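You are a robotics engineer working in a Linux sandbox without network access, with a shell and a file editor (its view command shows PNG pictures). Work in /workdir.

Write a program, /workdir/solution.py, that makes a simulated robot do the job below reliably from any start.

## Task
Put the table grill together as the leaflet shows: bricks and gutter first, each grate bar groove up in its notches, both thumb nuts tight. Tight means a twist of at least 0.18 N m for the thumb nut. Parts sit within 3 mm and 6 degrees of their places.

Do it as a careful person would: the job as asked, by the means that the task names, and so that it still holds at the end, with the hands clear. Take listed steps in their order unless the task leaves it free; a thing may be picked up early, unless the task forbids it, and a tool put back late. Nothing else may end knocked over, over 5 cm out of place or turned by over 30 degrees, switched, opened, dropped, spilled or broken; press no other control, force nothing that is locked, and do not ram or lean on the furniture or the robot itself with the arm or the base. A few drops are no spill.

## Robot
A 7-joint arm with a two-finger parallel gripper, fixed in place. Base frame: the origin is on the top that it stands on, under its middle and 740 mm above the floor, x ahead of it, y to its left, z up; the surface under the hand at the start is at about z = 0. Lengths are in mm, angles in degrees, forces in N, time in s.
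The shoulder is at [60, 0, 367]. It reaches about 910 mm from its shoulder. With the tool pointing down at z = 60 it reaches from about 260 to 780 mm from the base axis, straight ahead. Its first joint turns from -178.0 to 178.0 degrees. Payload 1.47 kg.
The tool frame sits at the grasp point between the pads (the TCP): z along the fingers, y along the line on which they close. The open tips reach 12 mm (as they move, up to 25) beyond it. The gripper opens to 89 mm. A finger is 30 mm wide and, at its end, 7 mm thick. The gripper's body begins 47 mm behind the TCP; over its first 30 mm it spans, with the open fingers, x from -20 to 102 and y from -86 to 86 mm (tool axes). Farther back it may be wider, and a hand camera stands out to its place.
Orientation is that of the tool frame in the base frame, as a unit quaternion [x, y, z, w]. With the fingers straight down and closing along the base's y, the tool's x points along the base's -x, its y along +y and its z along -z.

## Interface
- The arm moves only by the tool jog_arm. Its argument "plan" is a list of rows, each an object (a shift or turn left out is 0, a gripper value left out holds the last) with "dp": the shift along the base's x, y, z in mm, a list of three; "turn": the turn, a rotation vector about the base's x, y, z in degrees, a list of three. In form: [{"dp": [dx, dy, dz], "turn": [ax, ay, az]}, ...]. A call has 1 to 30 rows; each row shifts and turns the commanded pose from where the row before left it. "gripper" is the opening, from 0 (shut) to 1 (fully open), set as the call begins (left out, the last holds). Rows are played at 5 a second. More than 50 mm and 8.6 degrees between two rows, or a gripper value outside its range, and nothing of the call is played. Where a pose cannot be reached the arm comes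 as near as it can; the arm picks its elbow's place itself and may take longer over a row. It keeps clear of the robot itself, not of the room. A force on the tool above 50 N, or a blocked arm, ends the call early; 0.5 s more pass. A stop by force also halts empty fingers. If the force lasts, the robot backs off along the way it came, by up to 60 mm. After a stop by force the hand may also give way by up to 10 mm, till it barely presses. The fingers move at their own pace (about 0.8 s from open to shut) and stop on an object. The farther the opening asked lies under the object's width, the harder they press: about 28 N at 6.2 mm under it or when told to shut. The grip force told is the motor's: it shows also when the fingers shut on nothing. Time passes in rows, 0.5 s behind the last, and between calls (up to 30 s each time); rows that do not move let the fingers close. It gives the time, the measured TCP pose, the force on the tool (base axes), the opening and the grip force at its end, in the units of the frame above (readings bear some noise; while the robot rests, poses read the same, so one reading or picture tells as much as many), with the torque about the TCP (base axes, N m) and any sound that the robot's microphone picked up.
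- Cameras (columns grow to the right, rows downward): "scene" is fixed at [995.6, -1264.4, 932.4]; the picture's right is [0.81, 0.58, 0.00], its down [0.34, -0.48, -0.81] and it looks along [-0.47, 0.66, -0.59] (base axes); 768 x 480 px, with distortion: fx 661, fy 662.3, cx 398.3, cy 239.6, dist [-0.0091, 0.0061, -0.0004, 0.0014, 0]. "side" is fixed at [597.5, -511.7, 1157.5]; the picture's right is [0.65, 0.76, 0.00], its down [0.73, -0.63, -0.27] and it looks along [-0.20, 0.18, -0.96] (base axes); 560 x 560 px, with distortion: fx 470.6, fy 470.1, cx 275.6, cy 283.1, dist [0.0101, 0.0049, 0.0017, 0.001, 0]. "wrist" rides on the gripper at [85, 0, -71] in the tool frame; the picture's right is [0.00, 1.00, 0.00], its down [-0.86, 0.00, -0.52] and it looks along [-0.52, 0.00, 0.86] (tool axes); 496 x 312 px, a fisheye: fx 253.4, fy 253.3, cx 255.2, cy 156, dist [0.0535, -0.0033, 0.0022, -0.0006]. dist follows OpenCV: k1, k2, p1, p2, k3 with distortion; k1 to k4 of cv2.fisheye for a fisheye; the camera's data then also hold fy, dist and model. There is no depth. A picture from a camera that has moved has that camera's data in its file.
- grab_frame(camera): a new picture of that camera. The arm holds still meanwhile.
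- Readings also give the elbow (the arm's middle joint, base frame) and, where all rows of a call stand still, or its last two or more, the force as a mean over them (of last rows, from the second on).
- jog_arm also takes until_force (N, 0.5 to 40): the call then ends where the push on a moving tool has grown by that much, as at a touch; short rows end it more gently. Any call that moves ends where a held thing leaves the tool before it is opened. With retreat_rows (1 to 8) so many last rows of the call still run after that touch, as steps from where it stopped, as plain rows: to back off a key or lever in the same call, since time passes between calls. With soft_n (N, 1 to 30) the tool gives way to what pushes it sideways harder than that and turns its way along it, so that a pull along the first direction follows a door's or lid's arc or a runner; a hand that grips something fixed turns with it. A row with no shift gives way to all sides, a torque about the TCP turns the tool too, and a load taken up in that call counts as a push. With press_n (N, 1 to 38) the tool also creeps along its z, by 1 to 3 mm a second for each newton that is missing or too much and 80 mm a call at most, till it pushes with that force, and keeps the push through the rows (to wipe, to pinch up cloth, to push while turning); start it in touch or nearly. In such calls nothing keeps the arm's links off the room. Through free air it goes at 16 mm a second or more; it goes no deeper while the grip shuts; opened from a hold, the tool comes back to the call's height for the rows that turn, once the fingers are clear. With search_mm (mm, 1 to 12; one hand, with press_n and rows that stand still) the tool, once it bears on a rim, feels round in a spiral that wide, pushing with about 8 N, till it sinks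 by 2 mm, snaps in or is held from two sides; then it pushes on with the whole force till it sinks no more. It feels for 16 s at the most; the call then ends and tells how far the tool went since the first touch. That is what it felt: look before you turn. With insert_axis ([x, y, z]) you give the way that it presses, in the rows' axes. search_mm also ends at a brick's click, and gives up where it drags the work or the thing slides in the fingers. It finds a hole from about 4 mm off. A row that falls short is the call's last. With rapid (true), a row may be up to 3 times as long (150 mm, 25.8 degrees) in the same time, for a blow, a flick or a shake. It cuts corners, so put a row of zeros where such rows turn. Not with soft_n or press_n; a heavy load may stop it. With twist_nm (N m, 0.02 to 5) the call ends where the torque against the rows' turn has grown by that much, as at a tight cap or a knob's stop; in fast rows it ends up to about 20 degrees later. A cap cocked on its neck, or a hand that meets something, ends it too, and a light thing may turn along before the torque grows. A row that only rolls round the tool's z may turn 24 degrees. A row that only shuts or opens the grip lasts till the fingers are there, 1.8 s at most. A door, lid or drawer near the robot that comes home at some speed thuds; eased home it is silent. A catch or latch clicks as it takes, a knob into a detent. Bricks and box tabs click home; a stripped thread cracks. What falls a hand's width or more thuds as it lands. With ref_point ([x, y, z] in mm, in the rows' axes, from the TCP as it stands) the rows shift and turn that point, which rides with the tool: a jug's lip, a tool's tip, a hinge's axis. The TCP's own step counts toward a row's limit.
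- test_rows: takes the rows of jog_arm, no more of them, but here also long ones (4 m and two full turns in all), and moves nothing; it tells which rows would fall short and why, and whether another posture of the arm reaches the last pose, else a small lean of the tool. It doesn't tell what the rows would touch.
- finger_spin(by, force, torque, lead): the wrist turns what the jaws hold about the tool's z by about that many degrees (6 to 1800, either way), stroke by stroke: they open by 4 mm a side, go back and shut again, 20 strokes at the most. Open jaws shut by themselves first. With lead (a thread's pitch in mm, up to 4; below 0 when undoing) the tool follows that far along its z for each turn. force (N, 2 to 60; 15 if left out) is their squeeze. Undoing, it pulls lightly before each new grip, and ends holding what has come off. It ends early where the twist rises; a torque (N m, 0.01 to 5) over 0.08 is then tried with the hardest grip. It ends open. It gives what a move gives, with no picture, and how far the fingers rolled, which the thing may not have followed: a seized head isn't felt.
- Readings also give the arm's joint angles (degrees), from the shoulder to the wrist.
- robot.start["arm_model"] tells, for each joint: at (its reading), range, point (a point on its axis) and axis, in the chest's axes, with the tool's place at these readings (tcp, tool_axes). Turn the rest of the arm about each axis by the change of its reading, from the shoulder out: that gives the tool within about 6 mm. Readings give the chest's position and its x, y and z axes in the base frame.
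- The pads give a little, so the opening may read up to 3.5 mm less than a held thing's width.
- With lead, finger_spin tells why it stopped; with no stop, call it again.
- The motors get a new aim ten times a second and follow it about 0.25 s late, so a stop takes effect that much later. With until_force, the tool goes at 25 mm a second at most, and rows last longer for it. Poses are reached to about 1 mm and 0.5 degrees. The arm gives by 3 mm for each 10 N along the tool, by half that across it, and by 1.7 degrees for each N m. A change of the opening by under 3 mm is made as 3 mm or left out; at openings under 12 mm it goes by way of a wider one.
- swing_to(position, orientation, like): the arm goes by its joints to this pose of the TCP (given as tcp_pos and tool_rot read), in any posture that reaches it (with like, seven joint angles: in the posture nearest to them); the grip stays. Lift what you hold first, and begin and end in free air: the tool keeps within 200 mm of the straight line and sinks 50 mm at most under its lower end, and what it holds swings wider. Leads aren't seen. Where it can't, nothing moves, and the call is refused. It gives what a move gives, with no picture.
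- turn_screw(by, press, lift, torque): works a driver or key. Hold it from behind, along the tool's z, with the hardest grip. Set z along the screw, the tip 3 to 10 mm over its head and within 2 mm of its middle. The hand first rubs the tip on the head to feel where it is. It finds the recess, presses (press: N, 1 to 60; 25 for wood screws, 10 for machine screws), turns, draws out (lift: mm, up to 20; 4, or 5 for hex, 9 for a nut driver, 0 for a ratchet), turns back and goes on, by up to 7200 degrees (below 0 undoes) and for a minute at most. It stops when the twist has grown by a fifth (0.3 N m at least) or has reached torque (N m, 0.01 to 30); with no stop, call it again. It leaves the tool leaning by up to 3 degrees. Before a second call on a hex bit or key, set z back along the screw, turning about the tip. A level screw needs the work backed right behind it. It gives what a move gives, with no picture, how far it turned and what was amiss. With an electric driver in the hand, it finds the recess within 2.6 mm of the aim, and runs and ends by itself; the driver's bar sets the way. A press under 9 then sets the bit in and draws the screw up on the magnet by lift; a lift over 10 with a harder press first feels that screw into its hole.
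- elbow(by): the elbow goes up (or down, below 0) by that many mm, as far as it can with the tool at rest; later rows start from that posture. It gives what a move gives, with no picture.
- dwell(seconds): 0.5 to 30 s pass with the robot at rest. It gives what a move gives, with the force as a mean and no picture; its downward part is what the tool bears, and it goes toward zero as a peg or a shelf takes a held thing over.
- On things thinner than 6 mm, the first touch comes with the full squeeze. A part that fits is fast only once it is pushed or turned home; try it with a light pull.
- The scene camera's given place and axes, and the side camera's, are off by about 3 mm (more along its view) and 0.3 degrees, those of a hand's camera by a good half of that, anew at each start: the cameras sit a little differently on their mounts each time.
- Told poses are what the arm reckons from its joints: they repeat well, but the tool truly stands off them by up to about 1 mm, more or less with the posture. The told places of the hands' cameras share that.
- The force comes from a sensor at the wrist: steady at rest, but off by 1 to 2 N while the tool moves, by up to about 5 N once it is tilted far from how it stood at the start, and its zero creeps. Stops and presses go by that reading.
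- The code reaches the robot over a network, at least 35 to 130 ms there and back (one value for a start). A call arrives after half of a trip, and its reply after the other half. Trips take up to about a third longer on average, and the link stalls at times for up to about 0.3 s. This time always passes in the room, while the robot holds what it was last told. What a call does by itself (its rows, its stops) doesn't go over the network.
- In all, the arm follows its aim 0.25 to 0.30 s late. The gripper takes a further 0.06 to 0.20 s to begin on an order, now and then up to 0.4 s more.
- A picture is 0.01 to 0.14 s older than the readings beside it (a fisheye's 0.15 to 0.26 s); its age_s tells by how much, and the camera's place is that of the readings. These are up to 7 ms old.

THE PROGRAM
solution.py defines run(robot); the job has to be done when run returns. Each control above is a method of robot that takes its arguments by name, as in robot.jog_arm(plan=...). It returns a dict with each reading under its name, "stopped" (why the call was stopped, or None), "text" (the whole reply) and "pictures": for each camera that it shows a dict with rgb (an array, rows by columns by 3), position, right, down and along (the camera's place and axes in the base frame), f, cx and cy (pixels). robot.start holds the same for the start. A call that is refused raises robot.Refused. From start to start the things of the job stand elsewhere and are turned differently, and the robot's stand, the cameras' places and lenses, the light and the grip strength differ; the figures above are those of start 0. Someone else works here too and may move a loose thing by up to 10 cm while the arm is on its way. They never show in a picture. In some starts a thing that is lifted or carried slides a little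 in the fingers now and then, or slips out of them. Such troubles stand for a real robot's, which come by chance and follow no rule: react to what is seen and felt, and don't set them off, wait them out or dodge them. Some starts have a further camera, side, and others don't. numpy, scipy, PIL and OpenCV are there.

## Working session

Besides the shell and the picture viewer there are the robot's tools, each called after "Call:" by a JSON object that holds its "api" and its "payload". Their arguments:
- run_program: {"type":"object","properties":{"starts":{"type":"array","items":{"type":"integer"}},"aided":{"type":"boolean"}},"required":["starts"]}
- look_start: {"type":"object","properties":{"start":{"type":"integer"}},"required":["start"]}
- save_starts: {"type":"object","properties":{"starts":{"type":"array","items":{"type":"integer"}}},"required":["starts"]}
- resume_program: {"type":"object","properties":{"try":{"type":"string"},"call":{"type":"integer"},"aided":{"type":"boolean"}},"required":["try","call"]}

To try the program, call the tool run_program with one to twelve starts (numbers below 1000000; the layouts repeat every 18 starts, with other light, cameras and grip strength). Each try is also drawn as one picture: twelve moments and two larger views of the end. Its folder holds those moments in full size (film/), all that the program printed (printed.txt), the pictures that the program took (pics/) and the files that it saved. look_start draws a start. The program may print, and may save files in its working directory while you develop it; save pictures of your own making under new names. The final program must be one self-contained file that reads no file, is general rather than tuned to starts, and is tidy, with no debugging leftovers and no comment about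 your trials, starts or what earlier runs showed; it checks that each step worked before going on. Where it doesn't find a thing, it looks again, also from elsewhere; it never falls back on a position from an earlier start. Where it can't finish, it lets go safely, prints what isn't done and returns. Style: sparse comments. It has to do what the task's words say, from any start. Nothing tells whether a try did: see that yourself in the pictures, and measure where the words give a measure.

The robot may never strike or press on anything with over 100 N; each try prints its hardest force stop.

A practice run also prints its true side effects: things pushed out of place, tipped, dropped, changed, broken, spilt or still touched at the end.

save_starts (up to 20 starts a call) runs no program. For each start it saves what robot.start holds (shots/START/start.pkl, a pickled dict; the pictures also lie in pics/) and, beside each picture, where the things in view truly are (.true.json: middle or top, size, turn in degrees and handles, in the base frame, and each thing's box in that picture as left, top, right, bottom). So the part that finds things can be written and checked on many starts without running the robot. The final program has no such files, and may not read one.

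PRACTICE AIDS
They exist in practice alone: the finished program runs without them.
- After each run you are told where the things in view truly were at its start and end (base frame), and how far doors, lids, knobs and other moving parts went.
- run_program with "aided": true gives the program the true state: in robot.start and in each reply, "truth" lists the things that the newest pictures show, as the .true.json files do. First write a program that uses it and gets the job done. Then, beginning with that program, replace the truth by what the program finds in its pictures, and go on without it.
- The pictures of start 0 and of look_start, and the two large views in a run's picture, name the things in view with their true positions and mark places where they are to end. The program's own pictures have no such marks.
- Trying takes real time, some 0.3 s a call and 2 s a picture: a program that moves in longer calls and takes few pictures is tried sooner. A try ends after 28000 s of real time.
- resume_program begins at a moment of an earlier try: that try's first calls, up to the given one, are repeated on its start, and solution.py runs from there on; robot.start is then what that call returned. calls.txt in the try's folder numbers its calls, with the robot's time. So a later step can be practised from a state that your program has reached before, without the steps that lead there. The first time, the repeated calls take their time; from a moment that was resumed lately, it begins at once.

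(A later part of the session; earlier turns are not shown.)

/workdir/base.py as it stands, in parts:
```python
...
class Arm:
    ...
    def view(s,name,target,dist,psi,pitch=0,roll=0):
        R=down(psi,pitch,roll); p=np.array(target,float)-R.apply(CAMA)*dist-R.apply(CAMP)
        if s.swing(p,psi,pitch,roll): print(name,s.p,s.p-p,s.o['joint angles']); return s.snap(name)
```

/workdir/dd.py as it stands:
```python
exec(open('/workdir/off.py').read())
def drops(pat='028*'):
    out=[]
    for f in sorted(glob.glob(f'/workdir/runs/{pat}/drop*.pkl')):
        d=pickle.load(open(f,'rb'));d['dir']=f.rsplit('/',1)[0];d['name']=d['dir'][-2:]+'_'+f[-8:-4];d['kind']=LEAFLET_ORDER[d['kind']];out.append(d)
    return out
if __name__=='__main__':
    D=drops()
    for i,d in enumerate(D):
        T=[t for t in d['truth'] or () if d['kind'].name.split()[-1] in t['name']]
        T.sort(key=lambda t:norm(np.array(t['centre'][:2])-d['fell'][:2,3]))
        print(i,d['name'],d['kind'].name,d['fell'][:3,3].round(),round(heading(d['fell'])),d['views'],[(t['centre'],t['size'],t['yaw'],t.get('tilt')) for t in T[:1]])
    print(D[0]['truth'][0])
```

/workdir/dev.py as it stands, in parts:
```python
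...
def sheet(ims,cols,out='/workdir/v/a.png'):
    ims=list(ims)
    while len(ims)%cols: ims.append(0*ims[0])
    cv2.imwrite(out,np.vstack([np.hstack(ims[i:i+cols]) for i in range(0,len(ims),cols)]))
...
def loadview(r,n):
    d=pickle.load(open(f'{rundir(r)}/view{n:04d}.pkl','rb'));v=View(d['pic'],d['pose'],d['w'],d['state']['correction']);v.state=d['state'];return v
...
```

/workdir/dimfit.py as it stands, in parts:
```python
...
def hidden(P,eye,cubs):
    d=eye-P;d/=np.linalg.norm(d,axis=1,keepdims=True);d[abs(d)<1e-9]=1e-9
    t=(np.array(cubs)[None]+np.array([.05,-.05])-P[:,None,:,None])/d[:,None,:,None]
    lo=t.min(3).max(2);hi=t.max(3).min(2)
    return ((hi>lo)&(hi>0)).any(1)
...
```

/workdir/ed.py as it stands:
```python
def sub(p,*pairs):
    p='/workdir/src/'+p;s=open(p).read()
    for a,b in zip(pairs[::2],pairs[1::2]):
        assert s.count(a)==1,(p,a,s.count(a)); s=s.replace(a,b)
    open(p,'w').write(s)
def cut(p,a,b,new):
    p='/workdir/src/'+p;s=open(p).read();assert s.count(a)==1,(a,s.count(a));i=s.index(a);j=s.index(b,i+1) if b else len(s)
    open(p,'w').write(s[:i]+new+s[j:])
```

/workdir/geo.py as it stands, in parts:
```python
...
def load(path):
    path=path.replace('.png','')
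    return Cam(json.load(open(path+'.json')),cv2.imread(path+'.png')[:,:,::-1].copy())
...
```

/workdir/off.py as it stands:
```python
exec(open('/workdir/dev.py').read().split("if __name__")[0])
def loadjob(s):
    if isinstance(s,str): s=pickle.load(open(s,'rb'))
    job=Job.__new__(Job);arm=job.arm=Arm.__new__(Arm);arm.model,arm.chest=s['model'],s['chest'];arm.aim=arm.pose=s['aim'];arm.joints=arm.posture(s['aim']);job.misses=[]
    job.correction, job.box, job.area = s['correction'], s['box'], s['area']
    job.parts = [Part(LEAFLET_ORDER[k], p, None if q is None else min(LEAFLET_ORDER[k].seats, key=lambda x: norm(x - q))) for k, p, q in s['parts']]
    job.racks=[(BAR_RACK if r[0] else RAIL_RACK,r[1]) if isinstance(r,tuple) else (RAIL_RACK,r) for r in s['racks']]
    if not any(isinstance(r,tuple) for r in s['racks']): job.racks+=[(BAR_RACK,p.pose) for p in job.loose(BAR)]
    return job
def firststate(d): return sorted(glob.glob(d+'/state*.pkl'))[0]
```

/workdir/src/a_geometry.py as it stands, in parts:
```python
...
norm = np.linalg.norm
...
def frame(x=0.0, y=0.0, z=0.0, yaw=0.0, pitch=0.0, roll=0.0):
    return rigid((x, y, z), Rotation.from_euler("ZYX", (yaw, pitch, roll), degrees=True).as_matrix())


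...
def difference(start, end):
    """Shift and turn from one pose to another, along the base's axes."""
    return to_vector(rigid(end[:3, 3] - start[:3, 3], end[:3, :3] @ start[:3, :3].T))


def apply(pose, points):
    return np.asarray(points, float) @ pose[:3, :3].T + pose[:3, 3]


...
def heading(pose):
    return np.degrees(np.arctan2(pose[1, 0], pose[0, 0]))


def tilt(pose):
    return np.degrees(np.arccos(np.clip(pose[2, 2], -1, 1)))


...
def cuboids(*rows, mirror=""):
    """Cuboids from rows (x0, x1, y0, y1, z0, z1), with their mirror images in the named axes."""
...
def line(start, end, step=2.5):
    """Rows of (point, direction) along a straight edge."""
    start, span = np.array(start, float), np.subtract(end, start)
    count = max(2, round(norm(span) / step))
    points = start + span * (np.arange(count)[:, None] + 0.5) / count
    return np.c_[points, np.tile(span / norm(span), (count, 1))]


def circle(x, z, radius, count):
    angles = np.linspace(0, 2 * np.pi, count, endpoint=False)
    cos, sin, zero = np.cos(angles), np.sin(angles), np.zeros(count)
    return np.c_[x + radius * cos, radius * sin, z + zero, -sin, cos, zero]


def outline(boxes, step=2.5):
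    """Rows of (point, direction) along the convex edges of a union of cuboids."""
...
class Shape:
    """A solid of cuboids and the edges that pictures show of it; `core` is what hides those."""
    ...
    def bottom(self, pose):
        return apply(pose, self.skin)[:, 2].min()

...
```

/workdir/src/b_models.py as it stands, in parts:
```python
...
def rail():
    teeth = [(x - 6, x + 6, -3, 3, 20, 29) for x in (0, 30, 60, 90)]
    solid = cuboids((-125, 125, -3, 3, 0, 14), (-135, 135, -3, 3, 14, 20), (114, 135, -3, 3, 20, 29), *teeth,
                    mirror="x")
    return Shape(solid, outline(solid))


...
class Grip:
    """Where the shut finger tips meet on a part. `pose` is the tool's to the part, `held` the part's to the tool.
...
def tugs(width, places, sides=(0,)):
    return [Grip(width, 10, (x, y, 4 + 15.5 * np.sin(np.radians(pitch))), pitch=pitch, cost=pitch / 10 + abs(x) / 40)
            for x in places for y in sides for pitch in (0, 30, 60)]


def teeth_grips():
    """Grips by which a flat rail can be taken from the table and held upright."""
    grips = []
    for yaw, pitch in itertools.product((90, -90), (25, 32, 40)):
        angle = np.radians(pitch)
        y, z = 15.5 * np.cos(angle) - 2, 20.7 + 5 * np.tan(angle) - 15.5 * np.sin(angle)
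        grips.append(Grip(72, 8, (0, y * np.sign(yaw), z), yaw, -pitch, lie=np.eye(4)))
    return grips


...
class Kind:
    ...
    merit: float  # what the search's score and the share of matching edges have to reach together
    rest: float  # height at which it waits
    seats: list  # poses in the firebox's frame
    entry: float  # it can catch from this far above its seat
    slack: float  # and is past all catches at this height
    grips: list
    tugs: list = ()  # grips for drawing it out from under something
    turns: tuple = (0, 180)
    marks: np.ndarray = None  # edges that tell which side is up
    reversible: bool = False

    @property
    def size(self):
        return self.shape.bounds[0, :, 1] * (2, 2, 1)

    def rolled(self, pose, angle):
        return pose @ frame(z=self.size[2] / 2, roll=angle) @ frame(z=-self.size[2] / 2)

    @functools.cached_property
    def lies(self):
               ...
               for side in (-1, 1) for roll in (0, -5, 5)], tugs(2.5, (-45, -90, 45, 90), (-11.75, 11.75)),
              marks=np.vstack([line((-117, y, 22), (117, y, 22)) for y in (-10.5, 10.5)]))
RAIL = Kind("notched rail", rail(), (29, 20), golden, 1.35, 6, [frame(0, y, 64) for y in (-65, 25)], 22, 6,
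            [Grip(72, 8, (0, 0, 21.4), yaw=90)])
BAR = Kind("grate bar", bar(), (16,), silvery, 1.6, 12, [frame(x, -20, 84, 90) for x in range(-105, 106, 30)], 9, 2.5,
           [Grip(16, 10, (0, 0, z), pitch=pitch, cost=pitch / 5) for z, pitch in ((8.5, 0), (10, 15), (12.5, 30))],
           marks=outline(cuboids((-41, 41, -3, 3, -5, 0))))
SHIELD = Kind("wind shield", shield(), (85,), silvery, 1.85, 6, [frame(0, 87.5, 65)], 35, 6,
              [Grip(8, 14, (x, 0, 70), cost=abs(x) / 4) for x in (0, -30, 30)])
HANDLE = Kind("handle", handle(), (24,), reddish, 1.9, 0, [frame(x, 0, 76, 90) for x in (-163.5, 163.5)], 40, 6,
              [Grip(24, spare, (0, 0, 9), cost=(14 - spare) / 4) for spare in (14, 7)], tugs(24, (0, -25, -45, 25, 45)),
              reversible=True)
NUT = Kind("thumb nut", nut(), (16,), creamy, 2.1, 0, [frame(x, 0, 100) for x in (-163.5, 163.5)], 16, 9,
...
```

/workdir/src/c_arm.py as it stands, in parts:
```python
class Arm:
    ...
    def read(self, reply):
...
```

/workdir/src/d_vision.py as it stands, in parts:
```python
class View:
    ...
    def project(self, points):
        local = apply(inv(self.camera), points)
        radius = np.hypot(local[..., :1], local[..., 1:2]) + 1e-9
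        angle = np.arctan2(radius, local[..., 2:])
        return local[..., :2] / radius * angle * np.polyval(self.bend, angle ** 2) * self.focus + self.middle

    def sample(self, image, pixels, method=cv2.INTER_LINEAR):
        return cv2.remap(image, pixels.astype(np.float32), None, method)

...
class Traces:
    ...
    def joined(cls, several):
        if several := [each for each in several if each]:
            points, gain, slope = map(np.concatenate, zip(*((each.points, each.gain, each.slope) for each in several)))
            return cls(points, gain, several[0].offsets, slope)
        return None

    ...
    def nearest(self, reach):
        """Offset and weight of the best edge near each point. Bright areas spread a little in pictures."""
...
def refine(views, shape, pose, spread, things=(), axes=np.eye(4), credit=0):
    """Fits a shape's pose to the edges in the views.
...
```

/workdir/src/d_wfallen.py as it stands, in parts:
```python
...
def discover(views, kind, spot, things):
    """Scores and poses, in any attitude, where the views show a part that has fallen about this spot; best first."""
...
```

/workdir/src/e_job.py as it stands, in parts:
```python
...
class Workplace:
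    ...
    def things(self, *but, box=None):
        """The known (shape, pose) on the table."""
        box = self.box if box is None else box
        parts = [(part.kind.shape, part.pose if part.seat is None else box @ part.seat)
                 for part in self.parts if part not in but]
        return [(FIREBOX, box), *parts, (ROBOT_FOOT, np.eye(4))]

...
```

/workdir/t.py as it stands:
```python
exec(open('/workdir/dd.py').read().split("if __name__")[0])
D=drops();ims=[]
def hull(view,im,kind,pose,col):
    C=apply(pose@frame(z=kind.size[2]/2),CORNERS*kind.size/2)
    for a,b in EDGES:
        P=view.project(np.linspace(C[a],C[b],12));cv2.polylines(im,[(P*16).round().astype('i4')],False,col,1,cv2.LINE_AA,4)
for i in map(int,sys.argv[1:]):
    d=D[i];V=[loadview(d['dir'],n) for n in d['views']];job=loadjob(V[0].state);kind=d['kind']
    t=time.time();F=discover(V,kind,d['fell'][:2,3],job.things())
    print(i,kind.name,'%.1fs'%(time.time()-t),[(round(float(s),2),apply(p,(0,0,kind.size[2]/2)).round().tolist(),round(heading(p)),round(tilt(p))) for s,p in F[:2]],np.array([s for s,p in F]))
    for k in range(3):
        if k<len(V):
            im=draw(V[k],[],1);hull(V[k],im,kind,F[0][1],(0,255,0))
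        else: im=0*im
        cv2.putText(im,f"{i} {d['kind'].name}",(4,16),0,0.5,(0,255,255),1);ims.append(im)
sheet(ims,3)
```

View /workdir/v/a.png

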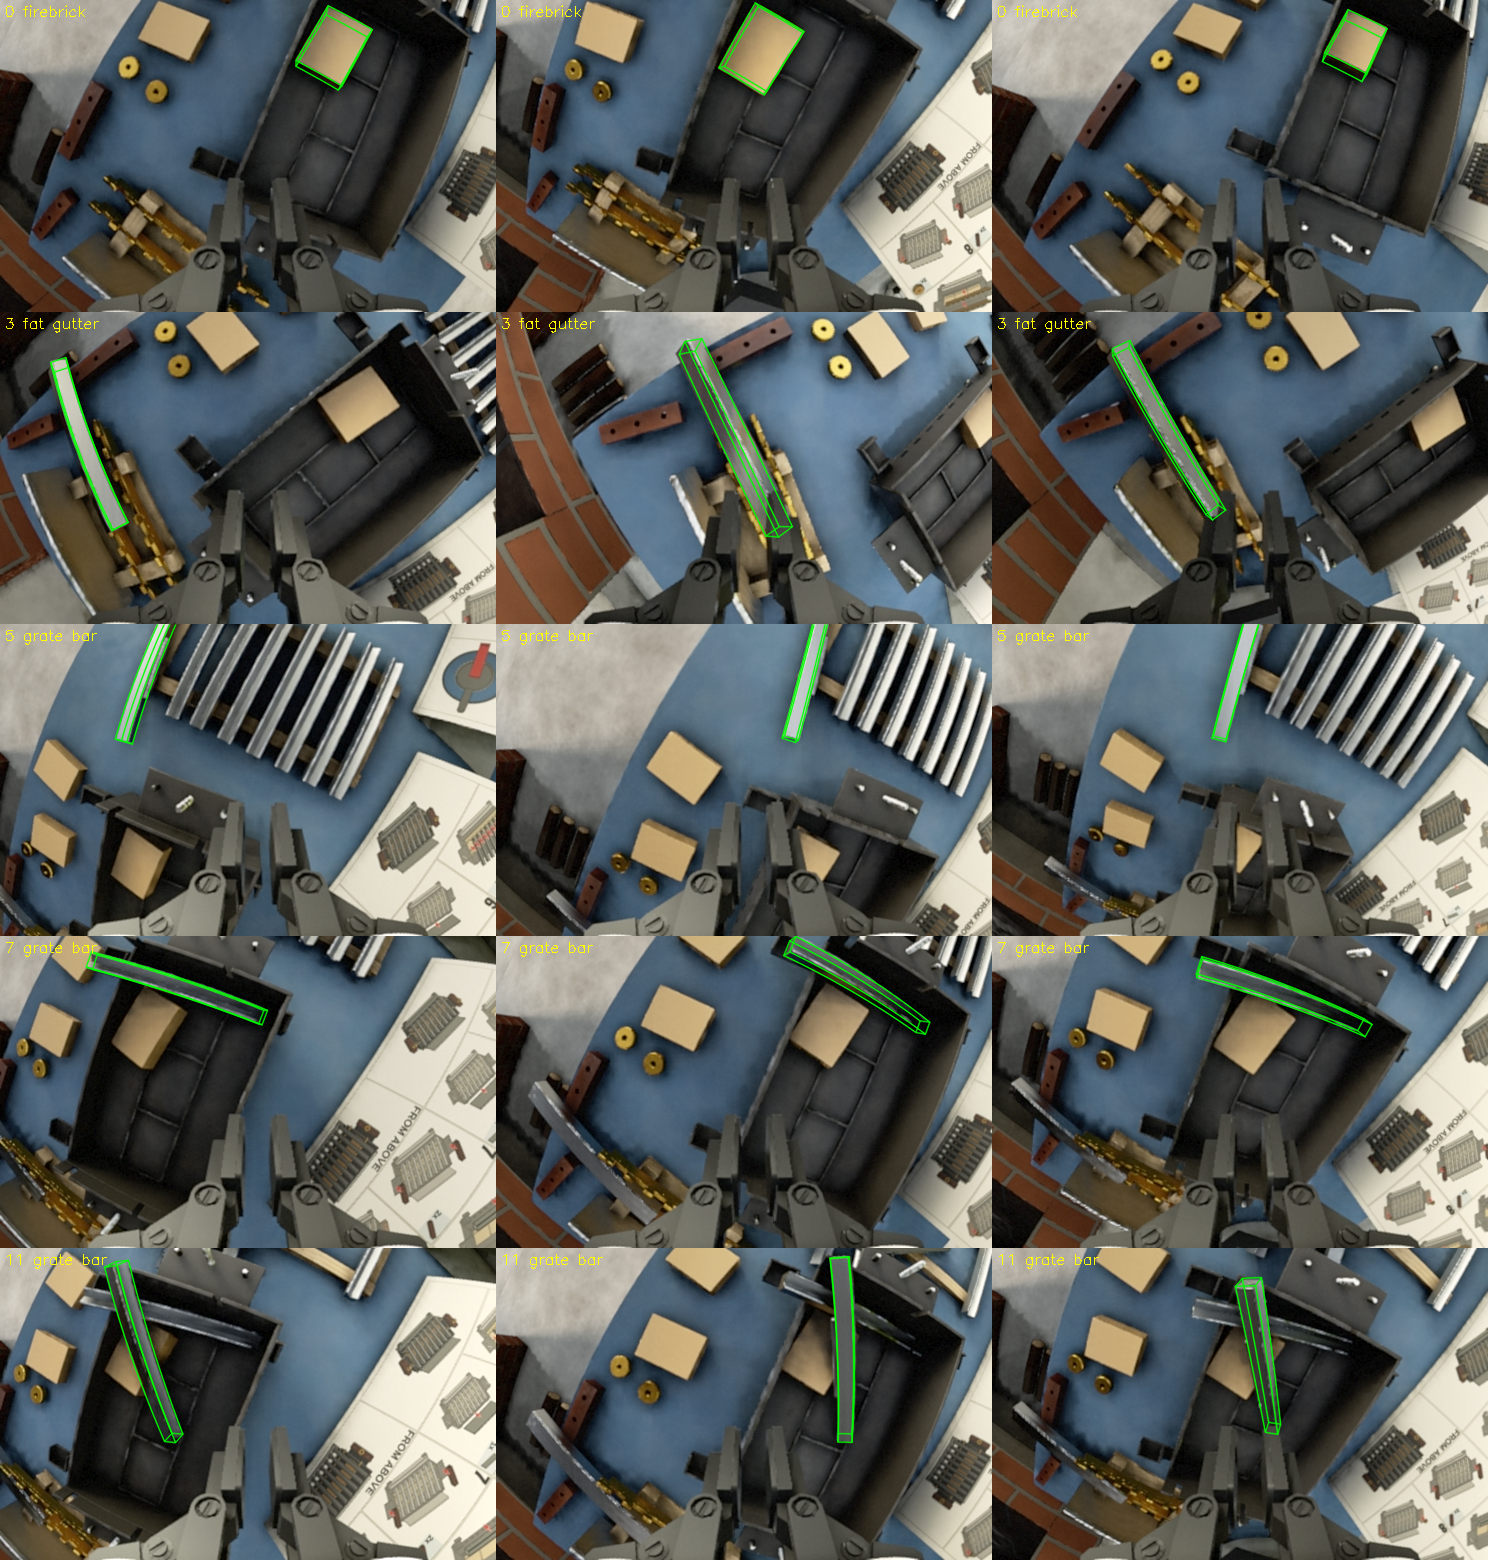

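```bash
cd /workdir && rm -f v/a.png; python t.py 1 2 18 19 20 22 23 24 26 27 28 29 4 21 25 13 15 6 | cut -c1-200; python t.py 14 16 17 23 24 | cut -c1-200
```

```text
1 firebrick 4.7s [(1.41, [478.0, -434.0, 12.0], 175, 179), (1.25, [480.0, -435.0, 21.0], 176, 178)] [1.41 1.25 1.18 0.92 0.9  0.88 0.86 0.84 0.83 0.82]
2 firebrick 4.0s [(1.4, [449.0, -325.0, 12.0], 8, 1), (1.28, [448.0, -324.0, 20.0], -172, 170)] [1.4  1.28 1.16 1.04 1.   0.99 0.93 0.92 0.92 0.91]
18 firebrick 2.9s [(1.38, [269.0, -336.0, 49.0], -128, 177), (1.26, [267.0, -337.0, 42.0], 52, 20)] [1.38 1.26 1.25 1.21 1.2  1.06 1.04 1.   1.   0.98]
19 firebrick 4.4s [(1.39, [495.0, -360.0, 12.0], -15, 178), (1.16, [494.0, -361.0, 22.0], -14, 9)] [1.39 1.16 0.89 0.88 0.86 0.84 0.82 0.82 0.81 0.8 ]
20 fat gutter 5.1s [(0.85, [478.0, -116.0, 13.0], 95, 3), (0.77, [476.0, -119.0, 24.0], 95, 92)] [0.85 0.77 0.74 0.69 0.64 0.62 0.59 0.56 0.56 0.55]
22 firebrick 4.6s [(1.41, [493.0, -364.0, 12.0], -31, 178), (1.13, [495.0, -366.0, 22.0], 149, 19)] [1.41 1.13 1.03 0.89 0.87 0.86 0.82 0.79 0.78 0.75]
23 fat gutter 4.1s [(0.94, [407.0, -146.0, 35.0], 114, 86), (0.85, [406.0, -145.0, 28.0], 115, 91)] [0.94 0.85 0.84 0.84 0.83 0.83 0.8  0.79 0.78 0.77]
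24 notched rail 4.3s [(0.39, [290.0, -318.0, 25.0], 93, 156), (0.38, [289.0, -321.0, 30.0], 91, 156)] [0.39 0.38 0.38 0.38 0.38 0.38 0.37 0.37 0.36 0.36]
26 grate bar 4.2s [(0.47, [506.0, -545.0, 11.0], 125, 32), (0.46, [503.0, -547.0, 8.0], -55, 179)] [0.47 0.46 0.42 0.4  0.4  0.38 0.37 0.33 0.33 0.33]
27 grate bar 4.5s [(0.67, [408.0, -526.0, 15.0], 80, 91), (0.66, [407.0, -526.0, 17.0], -100, 175)] [0.67 0.66 0.66 0.65 0.64 0.59 0.52 0.52 0.5  0.5 ]
28 grate bar 4.2s [(0.68, [510.0, -552.0, 11.0], 124, 129), (0.67, [410.0, -527.0, 20.0], 79, 108)] [0.68 0.67 0.66 0.64 0.59 0.59 0.59 0.59 0.57 0.56]
29 grate bar 4.4s [(0.81, [407.0, -526.0, 19.0], 79, 91), (0.78, [407.0, -527.0, 18.0], 80, 4)] [0.81 0.78 0.71 0.6  0.6  0.57 0.56 0.54 0.53 0.52]
4 notched rail 2.0s [(0.95, [320.0, -143.0, 120.0], 155, 124), (0.95, [320.0, -139.0, 102.0], -19, 134)] [0.95 0.95 0.92 0.92 0.91 0.89 0.89 0.87 0.87 0.86]
21 notched rail 1.8s [(1.13, [302.0, -84.0, 130.0], 1, 42), (1.07, [303.0, -85.0, 132.0], 2, 138)] [1.13 1.07 1.01 0.97 0.96 0.96 0.96 0.94 0.94 0.93]
25 notched rail 1.8s [(0.97, [374.0, -186.0, 32.0], 142, 172), (0.96, [368.0, -184.0, 48.0], -39, 165)] [0.97 0.96 0.96 0.95 0.95 0.95 0.95 0.93 0.93 0.93]
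13 wind shield 1.7s [(0.71, [335.0, -83.0, 24.0], -7, 94), (0.71, [307.0, -2.0, 34.0], -3, 123)] [0.71 0.71 0.71 0.7  0.69 0.69 0.68 0.67 0.66 0.66]
15 handle 1.7s [(1.03, [346.0, -195.0, 57.0], -12, 82), (1.03, [350.0, -196.0, 76.0], -12, 82)] [1.03 1.03 0.99 0.97 0.8  0.8  0.78 0.77 0.77 0.75]
6 grate bar 4.2s [(0.8, [412.0, -620.0, 17.0], 100, 90), (0.8, [411.0, -619.0, 19.0], 100, 91)] [0.8  0.8  0.77 0.68 0.67 0.64 0.63 0.62 0.59 0.59]
14 handle 4.0s [(0.58, [494.0, -419.0, 12.0], 175, 89), (0.57, [484.0, -420.0, 59.0], -171, 85)] [0.58 0.57 0.54 0.53 0.53 0.52 0.51 0.51 0.5  0.49]
16 thumb nut 4.2s [(0.85, [503.0, -421.0, 13.0], 178, 176), (0.85, [474.0, -335.0, 13.0], 98, 6)] [0.85 0.85 0.84 0.84 0.84 0.84 0.83 0.83 0.83 0.83]
17 thumb nut 4.0s [(0.94, [423.0, -314.0, 11.0], -173, 175), (0.93, [423.0, -309.0, 37.0], -167, 90)] [0.94 0.93 0.93 0.92 0.91 0.9  0.9  0.9  0.86 0.86]
23 fat gutter 4.2s [(0.94, [407.0, -146.0, 35.0], 114, 86), (0.85, [406.0, -145.0, 28.0], 115, 91)] [0.94 0.85 0.84 0.84 0.83 0.83 0.8  0.79 0.78 0.77]
24 notched rail 4.2s [(0.39, [290.0, -318.0, 25.0], 93, 156), (0.38, [289.0, -321.0, 30.0], 91, 156)] [0.39 0.38 0.38 0.38 0.38 0.38 0.37 0.37 0.36 0.36]
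```

View /workdir/v/a.png

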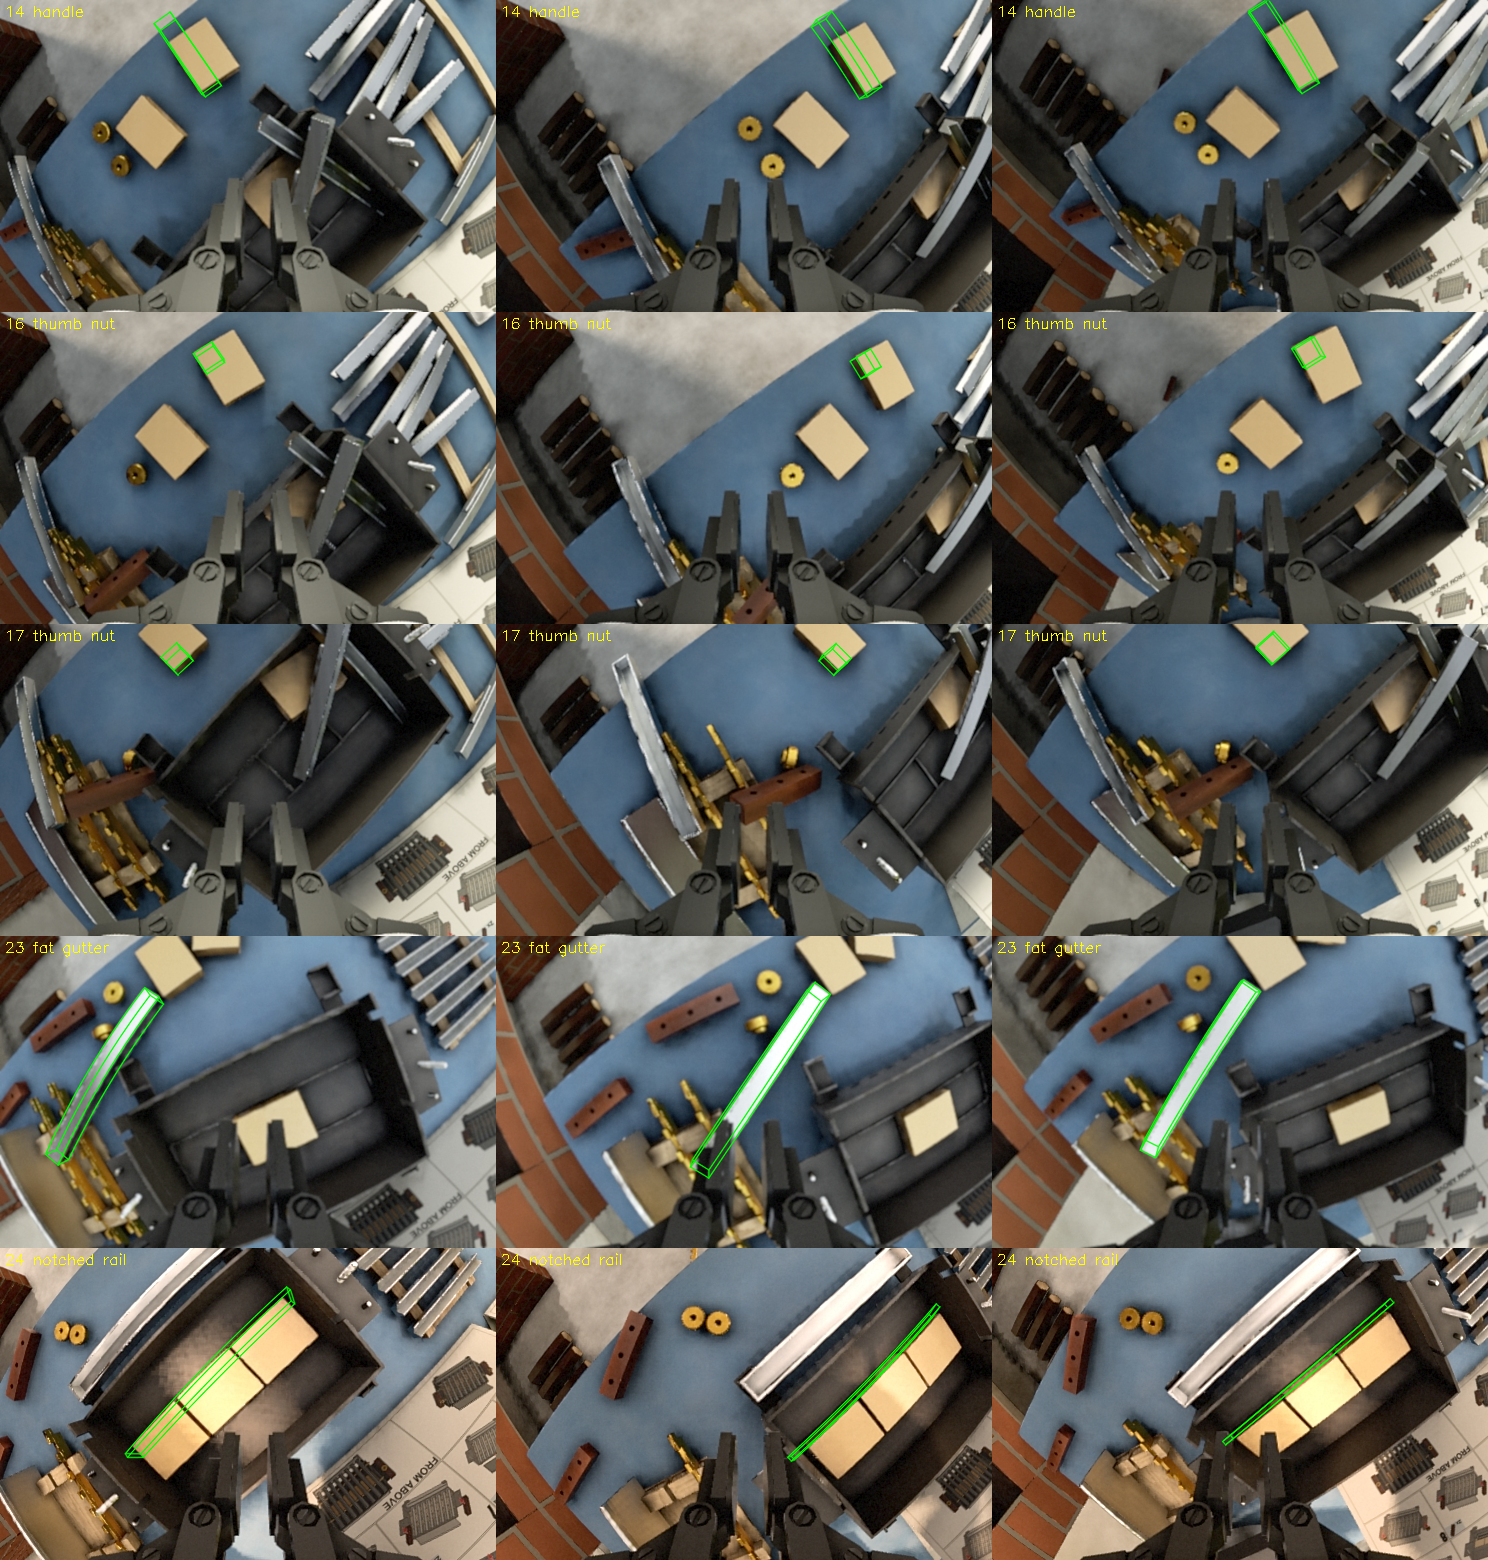

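```bash
cd /workdir && cat > t2.py <<'E'
exec(open('/workdir/dd.py').read().split("if __name__")[0])
D=drops();ims=[];cache={}
try: cache=pickle.load(open('disc.pkl','rb'))
except: pass
def strip(v,kind,pose):
    c=apply(pose,(0,0,kind.size[2]/2));ax=pose[:3,0];n=np.cross(ax,v.camera[:3,3]-c);n/=norm(n)
    X,Y=np.meshgrid(np.arange(-130,130,0.5),np.arange(-25,25,0.5))
    return np.clip(v.sample(v.image,v.project(c+X[...,None]*ax+Y[...,None]*n),cv2.INTER_CUBIC),0,255).astype('u1')[:,:,::-1].copy()
for i in map(int,sys.argv[1:]):
    d=D[i];V=[loadview(d['dir'],n) for n in d['views']];job=loadjob(V[0].state);kind=d['kind']
    if i not in cache: cache[i]=discover(V,kind,d['fell'][:2,3],job.things())
    F=cache[i]
    for v in V:
        im=strip(v,kind,F[0][1]);cv2.putText(im,str(i),(4,16),0,0.5,(0,255,255),1);ims.append(im)
pickle.dump(cache,open('disc.pkl','wb'))
sheet(ims,3)
E
rm -f v/a.png; python t2.py 5 6 7 11 26 27 28 29 3 20 23
```

```text
(no output)
```

View /workdir/v/a.png

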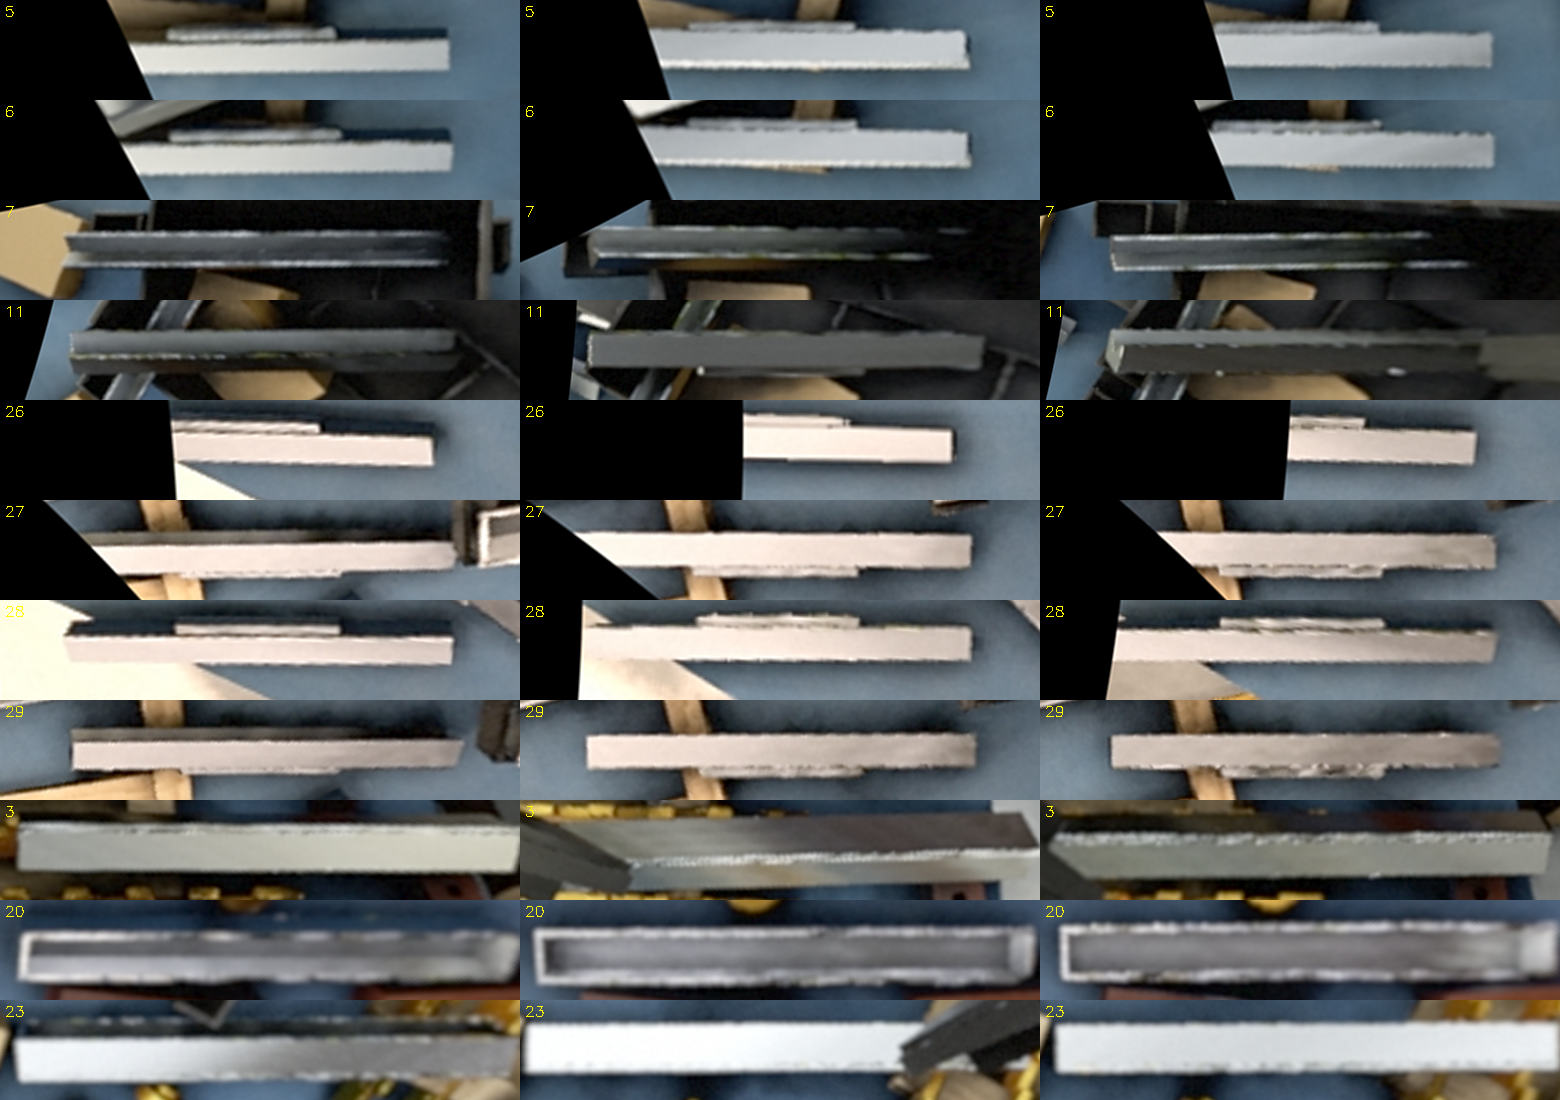

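```bash
cd /workdir && cp -r src src_old028 && cat > t.py <<'E'
from ed import *
sub('b_models.py','''    marks: np.ndarray = None  # edges that tell which side is up
''','''    marks: np.ndarray = None  # edges that tell which side is up
    blanks: np.ndarray = None  # lines beside those that show no edge
    rescues: list = ()  # grips by which it goes from a fall straight to its seat
''',
'''marks=np.vstack([line((-117, y, 22), (117, y, 22)) for y in (-10.5, 10.5)]))''',
'''marks=np.vstack([line((-117, y, z), (117, y, z)) for y in (-10.3, 10.3) for z in (1.7, 22)]))''',
'''[Grip(72, 8, (0, 0, 21.4), yaw=90)])''','''[Grip(72, 8, (0, 0, 21.4), yaw=90)], marks=rail().edges, rescues=teeth_grips())''',
'''           marks=outline(cuboids((-41, 41, -3, 3, -5, 0))))''',
'''           marks=np.vstack([line((-38, y, -5), (38, y, -5)) for y in (-3, 3)]),
           blanks=np.vstack([line((x, y, -5), (1.8 * x, y, -5)) for x in (-46, 46) for y in (-3, 3)]))''',
'''for x in (0, -30, 30)])''','''for x in (0, -30, 30)],
              rescues=[Grip(8, 20, (x, 0, 70), cost=abs(x) / 4, lie=np.eye(4)) for x in (0, -30, 30)])''',
'''tugs(24, (0, -25, -45, 25, 45)),
              reversible=True)''','''tugs(24, (0, -25, -45, 25, 45)),
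              marks=np.vstack([circle(x, z, 3.65, 10) for x in (-35, 0, 35) for z in (0, 24)]), reversible=True)''',
'''    grips = []
    for yaw, pitch in itertools.product((90, -90), (25, 32, 40)):''','''    grips = [Grip(72, 10, (0, 0, 21.4), yaw, lie=np.eye(4)) for yaw in (90, -90)]
    for yaw, pitch in itertools.product((90, -90), (25, 32, 40)):''',
'''"""Grips by which a flat rail can be taken from the table and held upright."""''','''"""Grips by which a leaning or flat rail can be taken up and held upright."""''')
open('/workdir/src/d_wfallen.py','a').write('''

def contrast(views, shape, pose, edges, things):
    """How clearly the views show these edges of the shape, from 0 to 1; None if they are hidden."""
    traces = Traces.joined(view.traces(Shape(shape.solid, edges), pose, things, 0.25) for view in views)
    if traces and len(traces.points) > len(edges) / 3:
        return np.minimum(norm(traces.slope, axis=2).max(1) / 20, 1).mean()
    return None


def settle(views, kind, pose, things):
    """Fits a fallen part closely and tells by its marks how it is rolled. Returns its pose and share of edges."""
    def merit(pose, share):
        marks, blanks = (None if edges is None else contrast(views, kind.shape, pose, edges, things)
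                         for edges in (kind.marks, kind.blanks))
        return share + (0.15 if marks is None else marks - (0.4 if blanks is None else blanks))

    middle, lever = frame(z=kind.size[2] / 2), np.maximum(kind.size[[1, 0, 0]] / 2, 15)
    spread = np.r_[4, 3, 3, np.degrees(3 / lever)]
    fits = [refine(views, kind.shape, kind.rolled(pose, angle), spread, things, middle) for angle in (0, 90, 180, 270)]
    pose, share = max(fits, key=lambda fit: merit(*fit))
    return kind.rolled(pose, 180 * (kind.reversible and tilt(pose) > 90)), share
''')
E
python t.py; cat > t2.py <<'E'
exec(open('/workdir/dd.py').read().split("if __name__")[0])
D=drops();cache=pickle.load(open('disc.pkl','rb'))
for i in map(int,sys.argv[1:]):
    d=D[i];V=[loadview(d['dir'],n) for n in d['views']];job=loadjob(V[0].state);kind=d['kind'];things=job.things()
    if i not in cache: cache[i]=discover(V,kind,d['fell'][:2,3],job.things())
    s,pose=cache[i][0]
    middle, lever = frame(z=kind.size[2] / 2), np.maximum(kind.size[[1, 0, 0]] / 2, 15)
    spread = np.r_[4, 3, 3, np.degrees(3 / lever)]
    print(i,kind.name,'%.2f'%s)
    for a in (0,90,180,270):
        p,sh=refine(V,kind.shape,kind.rolled(pose,a),spread,things,middle)
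        print('    ',apply(p,(0,0,kind.size[2]/2)).round(1),'h %.0f tilt %.0f share %.2f'%(heading(p),tilt(p),sh),[None if e is None else (lambda c:c and round(float(c),2))(contrast(V,kind.shape,p,e,things)) for e in (kind.marks,kind.blanks)])
pickle.dump(cache,open('disc.pkl','wb'))
E
python t2.py 5 7 11 27 28 29 3 20 23 0 18 14 24
```

```text
5 grate bar 0.80
     [ 415.2 -618.5   18.6] h 106 tilt 6 share 0.70 [None, None]
     [ 415.2 -618.6   18.6] h 106 tilt 90 share 0.83 [1.0, 0.53]
     [ 415.2 -618.5   18.5] h 106 tilt 174 share 0.85 [0.26, 0.28]
     [ 415.2 -618.6   18.5] h 106 tilt 90 share 0.78 [0.66, 0.53]
7 grate bar 0.55
     [ 289.8 -462.2   66.3] h -164 tilt 94 share 0.53 [0.39, 0.38]
     [ 289.8 -462.3   66.2] h -164 tilt 163 share 0.50 [0.66, 0.64]
     [ 289.8 -462.2   66.3] h -164 tilt 86 share 0.52 [0.43, 0.36]
     [ 289.6 -462.3   66.2] h -164 tilt 17 share 0.61 [None, None]
11 grate bar 0.58
     [ 282.6 -411.    76.1] h 134 tilt 68 share 0.65 [0.96, 0.38]
     [ 282.5 -410.9   76.3] h 134 tilt 32 share 0.62 [1.0, 1.0]
     [ 283.2 -411.7   76.7] h 134 tilt 112 share 0.48 [0.67, 0.62]
     [ 283.2 -411.7   76.7] h 134 tilt 148 share 0.58 [0.34, 0.3]
27 grate bar 0.67
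     [ 407.5 -526.6   17.2] h 80 tilt 87 share 0.84 [0.82, 0.68]
     [ 407.5 -526.6   17.2] h 80 tilt 174 share 0.86 [0.24, 0.35]
     [ 407.5 -526.7   17.2] h 80 tilt 93 share 0.83 [1.0, 0.67]
     [ 407.5 -526.3   17.2] h 80 tilt 6 share 0.62 [None, None]
28 grate bar 0.68
     [ 511.2 -551.9    6.4] h 124 tilt 127 share 0.63 [0.67, 0.43]
     [ 510.6 -551.5    7.7] h 123 tilt 38 share 0.48 [None, None]
     [ 511.1 -551.8    6.8] h 124 tilt 52 share 0.67 [1.0, 0.87]
     [ 511.1 -551.9    6.8] h 124 tilt 142 share 0.60 [0.51, 0.46]
29 grate bar 0.81
     [ 407.6 -525.5   16.5] h 80 tilt 92 share 0.79 [1.0, 0.62]
     [ 407.6 -525.5   16.6] h 80 tilt 6 share 0.64 [None, None]
     [ 407.6 -525.7   16.5] h 80 tilt 88 share 0.71 [0.79, 0.66]
     [ 407.5 -525.7   16.5] h 80 tilt 174 share 0.78 [0.36, 0.35]
3 fat gutter 0.73
     [ 432.4 -107.6   32.9] h -2 tilt 51 share 0.64 [0.7, None]
     [ 434.1 -107.6   29.2] h -2 tilt 40 share 0.32 [0.81, None]
     [ 432.5 -107.5   32.9] h -2 tilt 129 share 0.62 [None, None]
     [ 434.2 -107.6   29.2] h -2 tilt 140 share 0.35 [None, None]
20 fat gutter 0.85
     [ 480.7 -114.7    6.9] h 95 tilt 6 share 0.48 [0.94, None]
     [ 478.2 -114.8   12.6] h 95 tilt 84 share 0.60 [0.96, None]
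     [ 480.7 -114.3    6.9] h 95 tilt 174 share 0.52 [None, None]
     [ 478.3 -114.9   12.5] h 95 tilt 96 share 0.60 [0.82, None]
23 fat gutter 0.94
     [ 406.4 -146.    33.8] h 115 tilt 90 share 0.94 [1.0, None]
     [ 407.6 -145.7   34.3] h 115 tilt 170 share 0.65 [None, None]
     [ 406.4 -145.9   33.8] h 115 tilt 90 share 0.94 [0.97, None]
     [ 407.6 -145.7   34.2] h 115 tilt 10 share 0.65 [0.8, None]
0 firebrick 1.33
     [ 300.4 -412.3   46. ] h 94 tilt 11 share 0.77 [None, None]
     [ 298.  -416.8   38.6] h 97 tilt 99 share 0.29 [None, None]
     [ 300.4 -412.3   46. ] h 94 tilt 169 share 0.77 [None, None]
     [ 298.  -416.8   38.6] h 97 tilt 81 share 0.29 [None, None]
18 firebrick 1.38
     [ 268.9 -335.9   49.6] h -128 tilt 176 share 0.84 [None, None]
     [ 269.6 -335.    48.9] h -129 tilt 90 share 0.04 [None, None]
     [ 269.  -335.9   49.6] h -128 tilt 4 share 0.84 [None, None]
     [ 269.7 -335.1   48.9] h -128 tilt 90 share 0.04 [None, None]
14 handle 0.58
     [ 498.1 -420.5   12.3] h 175 tilt 93 share 0.39 [0.38, None]
     [ 498.1 -420.5   12.3] h 175 tilt 177 share 0.37 [0.12, None]
     [ 498.1 -420.5   12.3] h 175 tilt 87 share 0.41 [0.38, None]
     [ 498.1 -420.6   12.1] h 175 tilt 3 share 0.33 [0.12, None]
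24 notched rail 0.39
     [ 286.  -317.1   21. ] h 93 tilt 135 share 0.13 [0.91, None]
     [ 290. -318.   25.] h 93 tilt 66 share 0.00 [None, None]
     [ 287.4 -317.1   22.3] h 92 tilt 41 share 0.42 [0.84, None]
     [ 290. -318.   25.] h 93 tilt 114 share 0.00 [None, None]
```

```bash
cd /workdir && cat > t.py <<'E'
from ed import *
sub('d_wfallen.py','''pose, things, 0.25) for view in views)''','''pose, things, 1.2) for view in views)''',
'''        return np.minimum(norm(traces.slope, axis=2).max(1) / 20, 1).mean()
''','''        offset, weight = traces.nearest(1.2)
        return np.mean(np.sqrt(weight) * np.exp(-offset ** 2))
''')
E
python t.py; cat > t2.py <<'E'
exec(open('/workdir/dd.py').read().split("if __name__")[0])
D=drops();cache=pickle.load(open('disc.pkl','rb'))
for i in map(int,sys.argv[1:]):
    d=D[i];V=[loadview(d['dir'],n) for n in d['views']];job=loadjob(V[0].state);kind=d['kind'];things=job.things()
    middle, lever = frame(z=kind.size[2] / 2), np.maximum(kind.size[[1, 0, 0]] / 2, 15)
    spread = np.r_[4, 3, 3, np.degrees(3 / lever)]
    t=time.time();R=[]
    for j,(s,pose) in enumerate(cache[i][:3]):
      for a in range(0,360,30):
        p,sh=refine(V,kind.shape,kind.rolled(pose,a),spread,things,middle)
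        c=[None if e is None else (lambda c:c and round(float(c),2))(contrast(V,kind.shape,p,e,things)) for e in (kind.shape.edges,kind.marks,kind.blanks)]
        R.append((c[0] or 0,j,apply(p,(0,0,kind.size[2]/2)).round(1),'h %.0f tilt %.0f share %.2f bottom %.1f'%(heading(p),tilt(p),sh,kind.shape.bottom(p)),c[1:],p))
    print(i,kind.name,'%.1fs'%(time.time()-t));seen=[]
    for r in sorted(R,key=lambda r:-r[0]):
        if len(seen)<6 and all(norm(difference(q,r[-1])*[1,1,1,.3,.3,.3])>3 for q in seen): seen.append(r[-1]);print('   ',*r[:-1])
E
python t2.py 5 7 11 28 3 20 23
```

```text
5 grate bar 6.3s
    0.8 0 [ 415.3 -618.5   18.4] h 106 tilt 174 share 0.85 bottom 0.6 [0.04, 0.01]
    0.79 0 [ 415.2 -618.6   18.6] h 106 tilt 90 share 0.83 bottom 0.9 [0.7, 0.23]
    0.79 0 [ 415.3 -618.5   18.4] h 106 tilt 90 share 0.81 bottom 0.5 [0.17, 0.12]
    0.78 0 [ 415.2 -618.5   18.6] h 106 tilt 6 share 0.70 bottom 0.6 [None, None]
    0.78 2 [ 415.1 -618.6   19.1] h -74 tilt 175 share 0.76 bottom 2.4 [0.06, 0.0]
    0.78 2 [ 415.1 -618.7   19.1] h -74 tilt 90 share 0.80 bottom 2.5 [0.73, 0.22]
7 grate bar 9.1s
    0.69 0 [ 289.6 -462.3   66.2] h -164 tilt 17 share 0.61 bottom 31.1 [None, None]
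    0.69 1 [ 289.4 -462.3   66.3] h 16 tilt 17 share 0.64 bottom 31.8 [None, None]
    0.69 2 [ 289.8 -462.2   66.2] h 16 tilt 94 share 0.53 bottom 30.7 [0.06, 0.12]
    0.68 0 [ 289.8 -462.2   66.3] h -164 tilt 94 share 0.53 bottom 30.9 [0.07, 0.12]
    0.68 0 [ 289.8 -462.2   66.3] h -164 tilt 86 share 0.52 bottom 31.0 [0.12, 0.14]
    0.68 2 [ 289.8 -462.2   66.2] h 16 tilt 86 share 0.53 bottom 30.7 [0.12, 0.13]
11 grate bar 8.1s
    0.63 0 [ 283.2 -411.7   76.7] h 134 tilt 148 share 0.58 bottom 31.7 [0.05, 0.05]
    0.61 0 [ 282.6 -411.    76.1] h 134 tilt 68 share 0.65 bottom 31.8 [0.7, 0.08]
    0.61 0 [ 282.5 -410.9   76.3] h 134 tilt 32 share 0.62 bottom 32.3 [0.88, 0.89]
    0.58 0 [ 283.2 -411.7   76.7] h 134 tilt 112 share 0.48 bottom 31.8 [0.31, 0.33]
    0.45 1 [ 283.5 -415.8   69.7] h -43 tilt 110 share 0.42 bottom 17.3 [0.17, 0.14]
    0.45 2 [ 284.6 -413.9   70. ] h -46 tilt 70 share 0.44 bottom 25.9 [0.14, 0.25]
28 grate bar 6.9s
    0.78 0 [ 506.7 -555.     7.7] h 124 tilt 91 share 0.83 bottom -0.7 [0.7, 0.58]
    0.77 0 [ 506.7 -554.6    7.6] h 124 tilt 89 share 0.88 bottom -0.7 [0.55, 0.25]
    0.77 0 [ 506.7 -554.6    7.6] h 124 tilt 179 share 0.84 bottom -0.7 [0.24, 0.13]
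    0.74 1 [ 410.  -526.1   20.7] h 80 tilt 23 share 0.63 bottom 1.1 [None, None]
    0.72 1 [ 410.  -526.3   20.7] h 80 tilt 157 share 0.61 bottom 1.3 [0.2, 0.2]
    0.71 0 [ 507.2 -554.     7.2] h 124 tilt 5 share 0.77 bottom -6.1 [None, None]
3 fat gutter 8.6s
    0.8 1 [ 431.9 -107.5   38.1] h -2 tilt 141 share 0.91 bottom 7.8 [None, None]
    0.8 1 [ 431.9 -107.5   38.1] h -2 tilt 39 share 0.89 bottom 7.8 [0.39, None]
    0.8 2 [ 431.9 -107.5   38. ] h 178 tilt 39 share 0.91 bottom 8.0 [0.39, None]
    0.8 2 [ 431.9 -107.5   38. ] h 178 tilt 141 share 0.89 bottom 8.0 [None, None]
    0.67 0 [ 432.5 -107.5   32.9] h -2 tilt 129 share 0.62 bottom 2.5 [None, None]
    0.66 0 [ 432.4 -107.6   32.9] h -2 tilt 51 share 0.64 bottom 2.7 [0.43, None]
20 fat gutter 8.9s
    0.62 0 [ 480.7 -114.7    6.9] h 95 tilt 6 share 0.48 bottom -6.0 [0.41, None]
    0.62 0 [ 480.7 -114.3    6.9] h 95 tilt 174 share 0.52 bottom -6.3 [None, None]
    0.61 0 [ 481.6 -115.1   11.7] h 95 tilt 64 share 0.56 bottom -7.2 [0.41, None]
    0.61 1 [ 480.  -114.5   13.9] h 95 tilt 7 share 0.71 bottom -5.9 [0.39, None]
    0.61 1 [ 480.  -114.5   13.9] h 95 tilt 173 share 0.72 bottom -5.9 [None, None]
    0.6 0 [ 478.2 -114.8   12.6] h 95 tilt 84 share 0.60 bottom -5.3 [0.62, None]
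23 fat gutter 9.5s
    0.82 0 [ 406.4 -146.    33.8] h 115 tilt 90 share 0.94 bottom 0.7 [0.85, None]
    0.82 1 [ 406.4 -145.9   33.7] h 115 tilt 90 share 0.94 bottom 0.8 [0.65, None]
    0.69 1 [ 405.6 -146.5   35.6] h 115 tilt 95 share 0.60 bottom 3.4 [None, None]
    0.65 2 [ 406.6 -146.3   37.5] h 115 tilt 89 share 0.46 bottom 14.3 [0.37, None]
    0.61 1 [ 407.2 -146.2   33. ] h 114 tilt 169 share 0.69 bottom 1.8 [None, None]
    0.6 1 [ 407.2 -146.2   32.9] h 114 tilt 11 share 0.69 bottom 1.7 [0.26, None]
```

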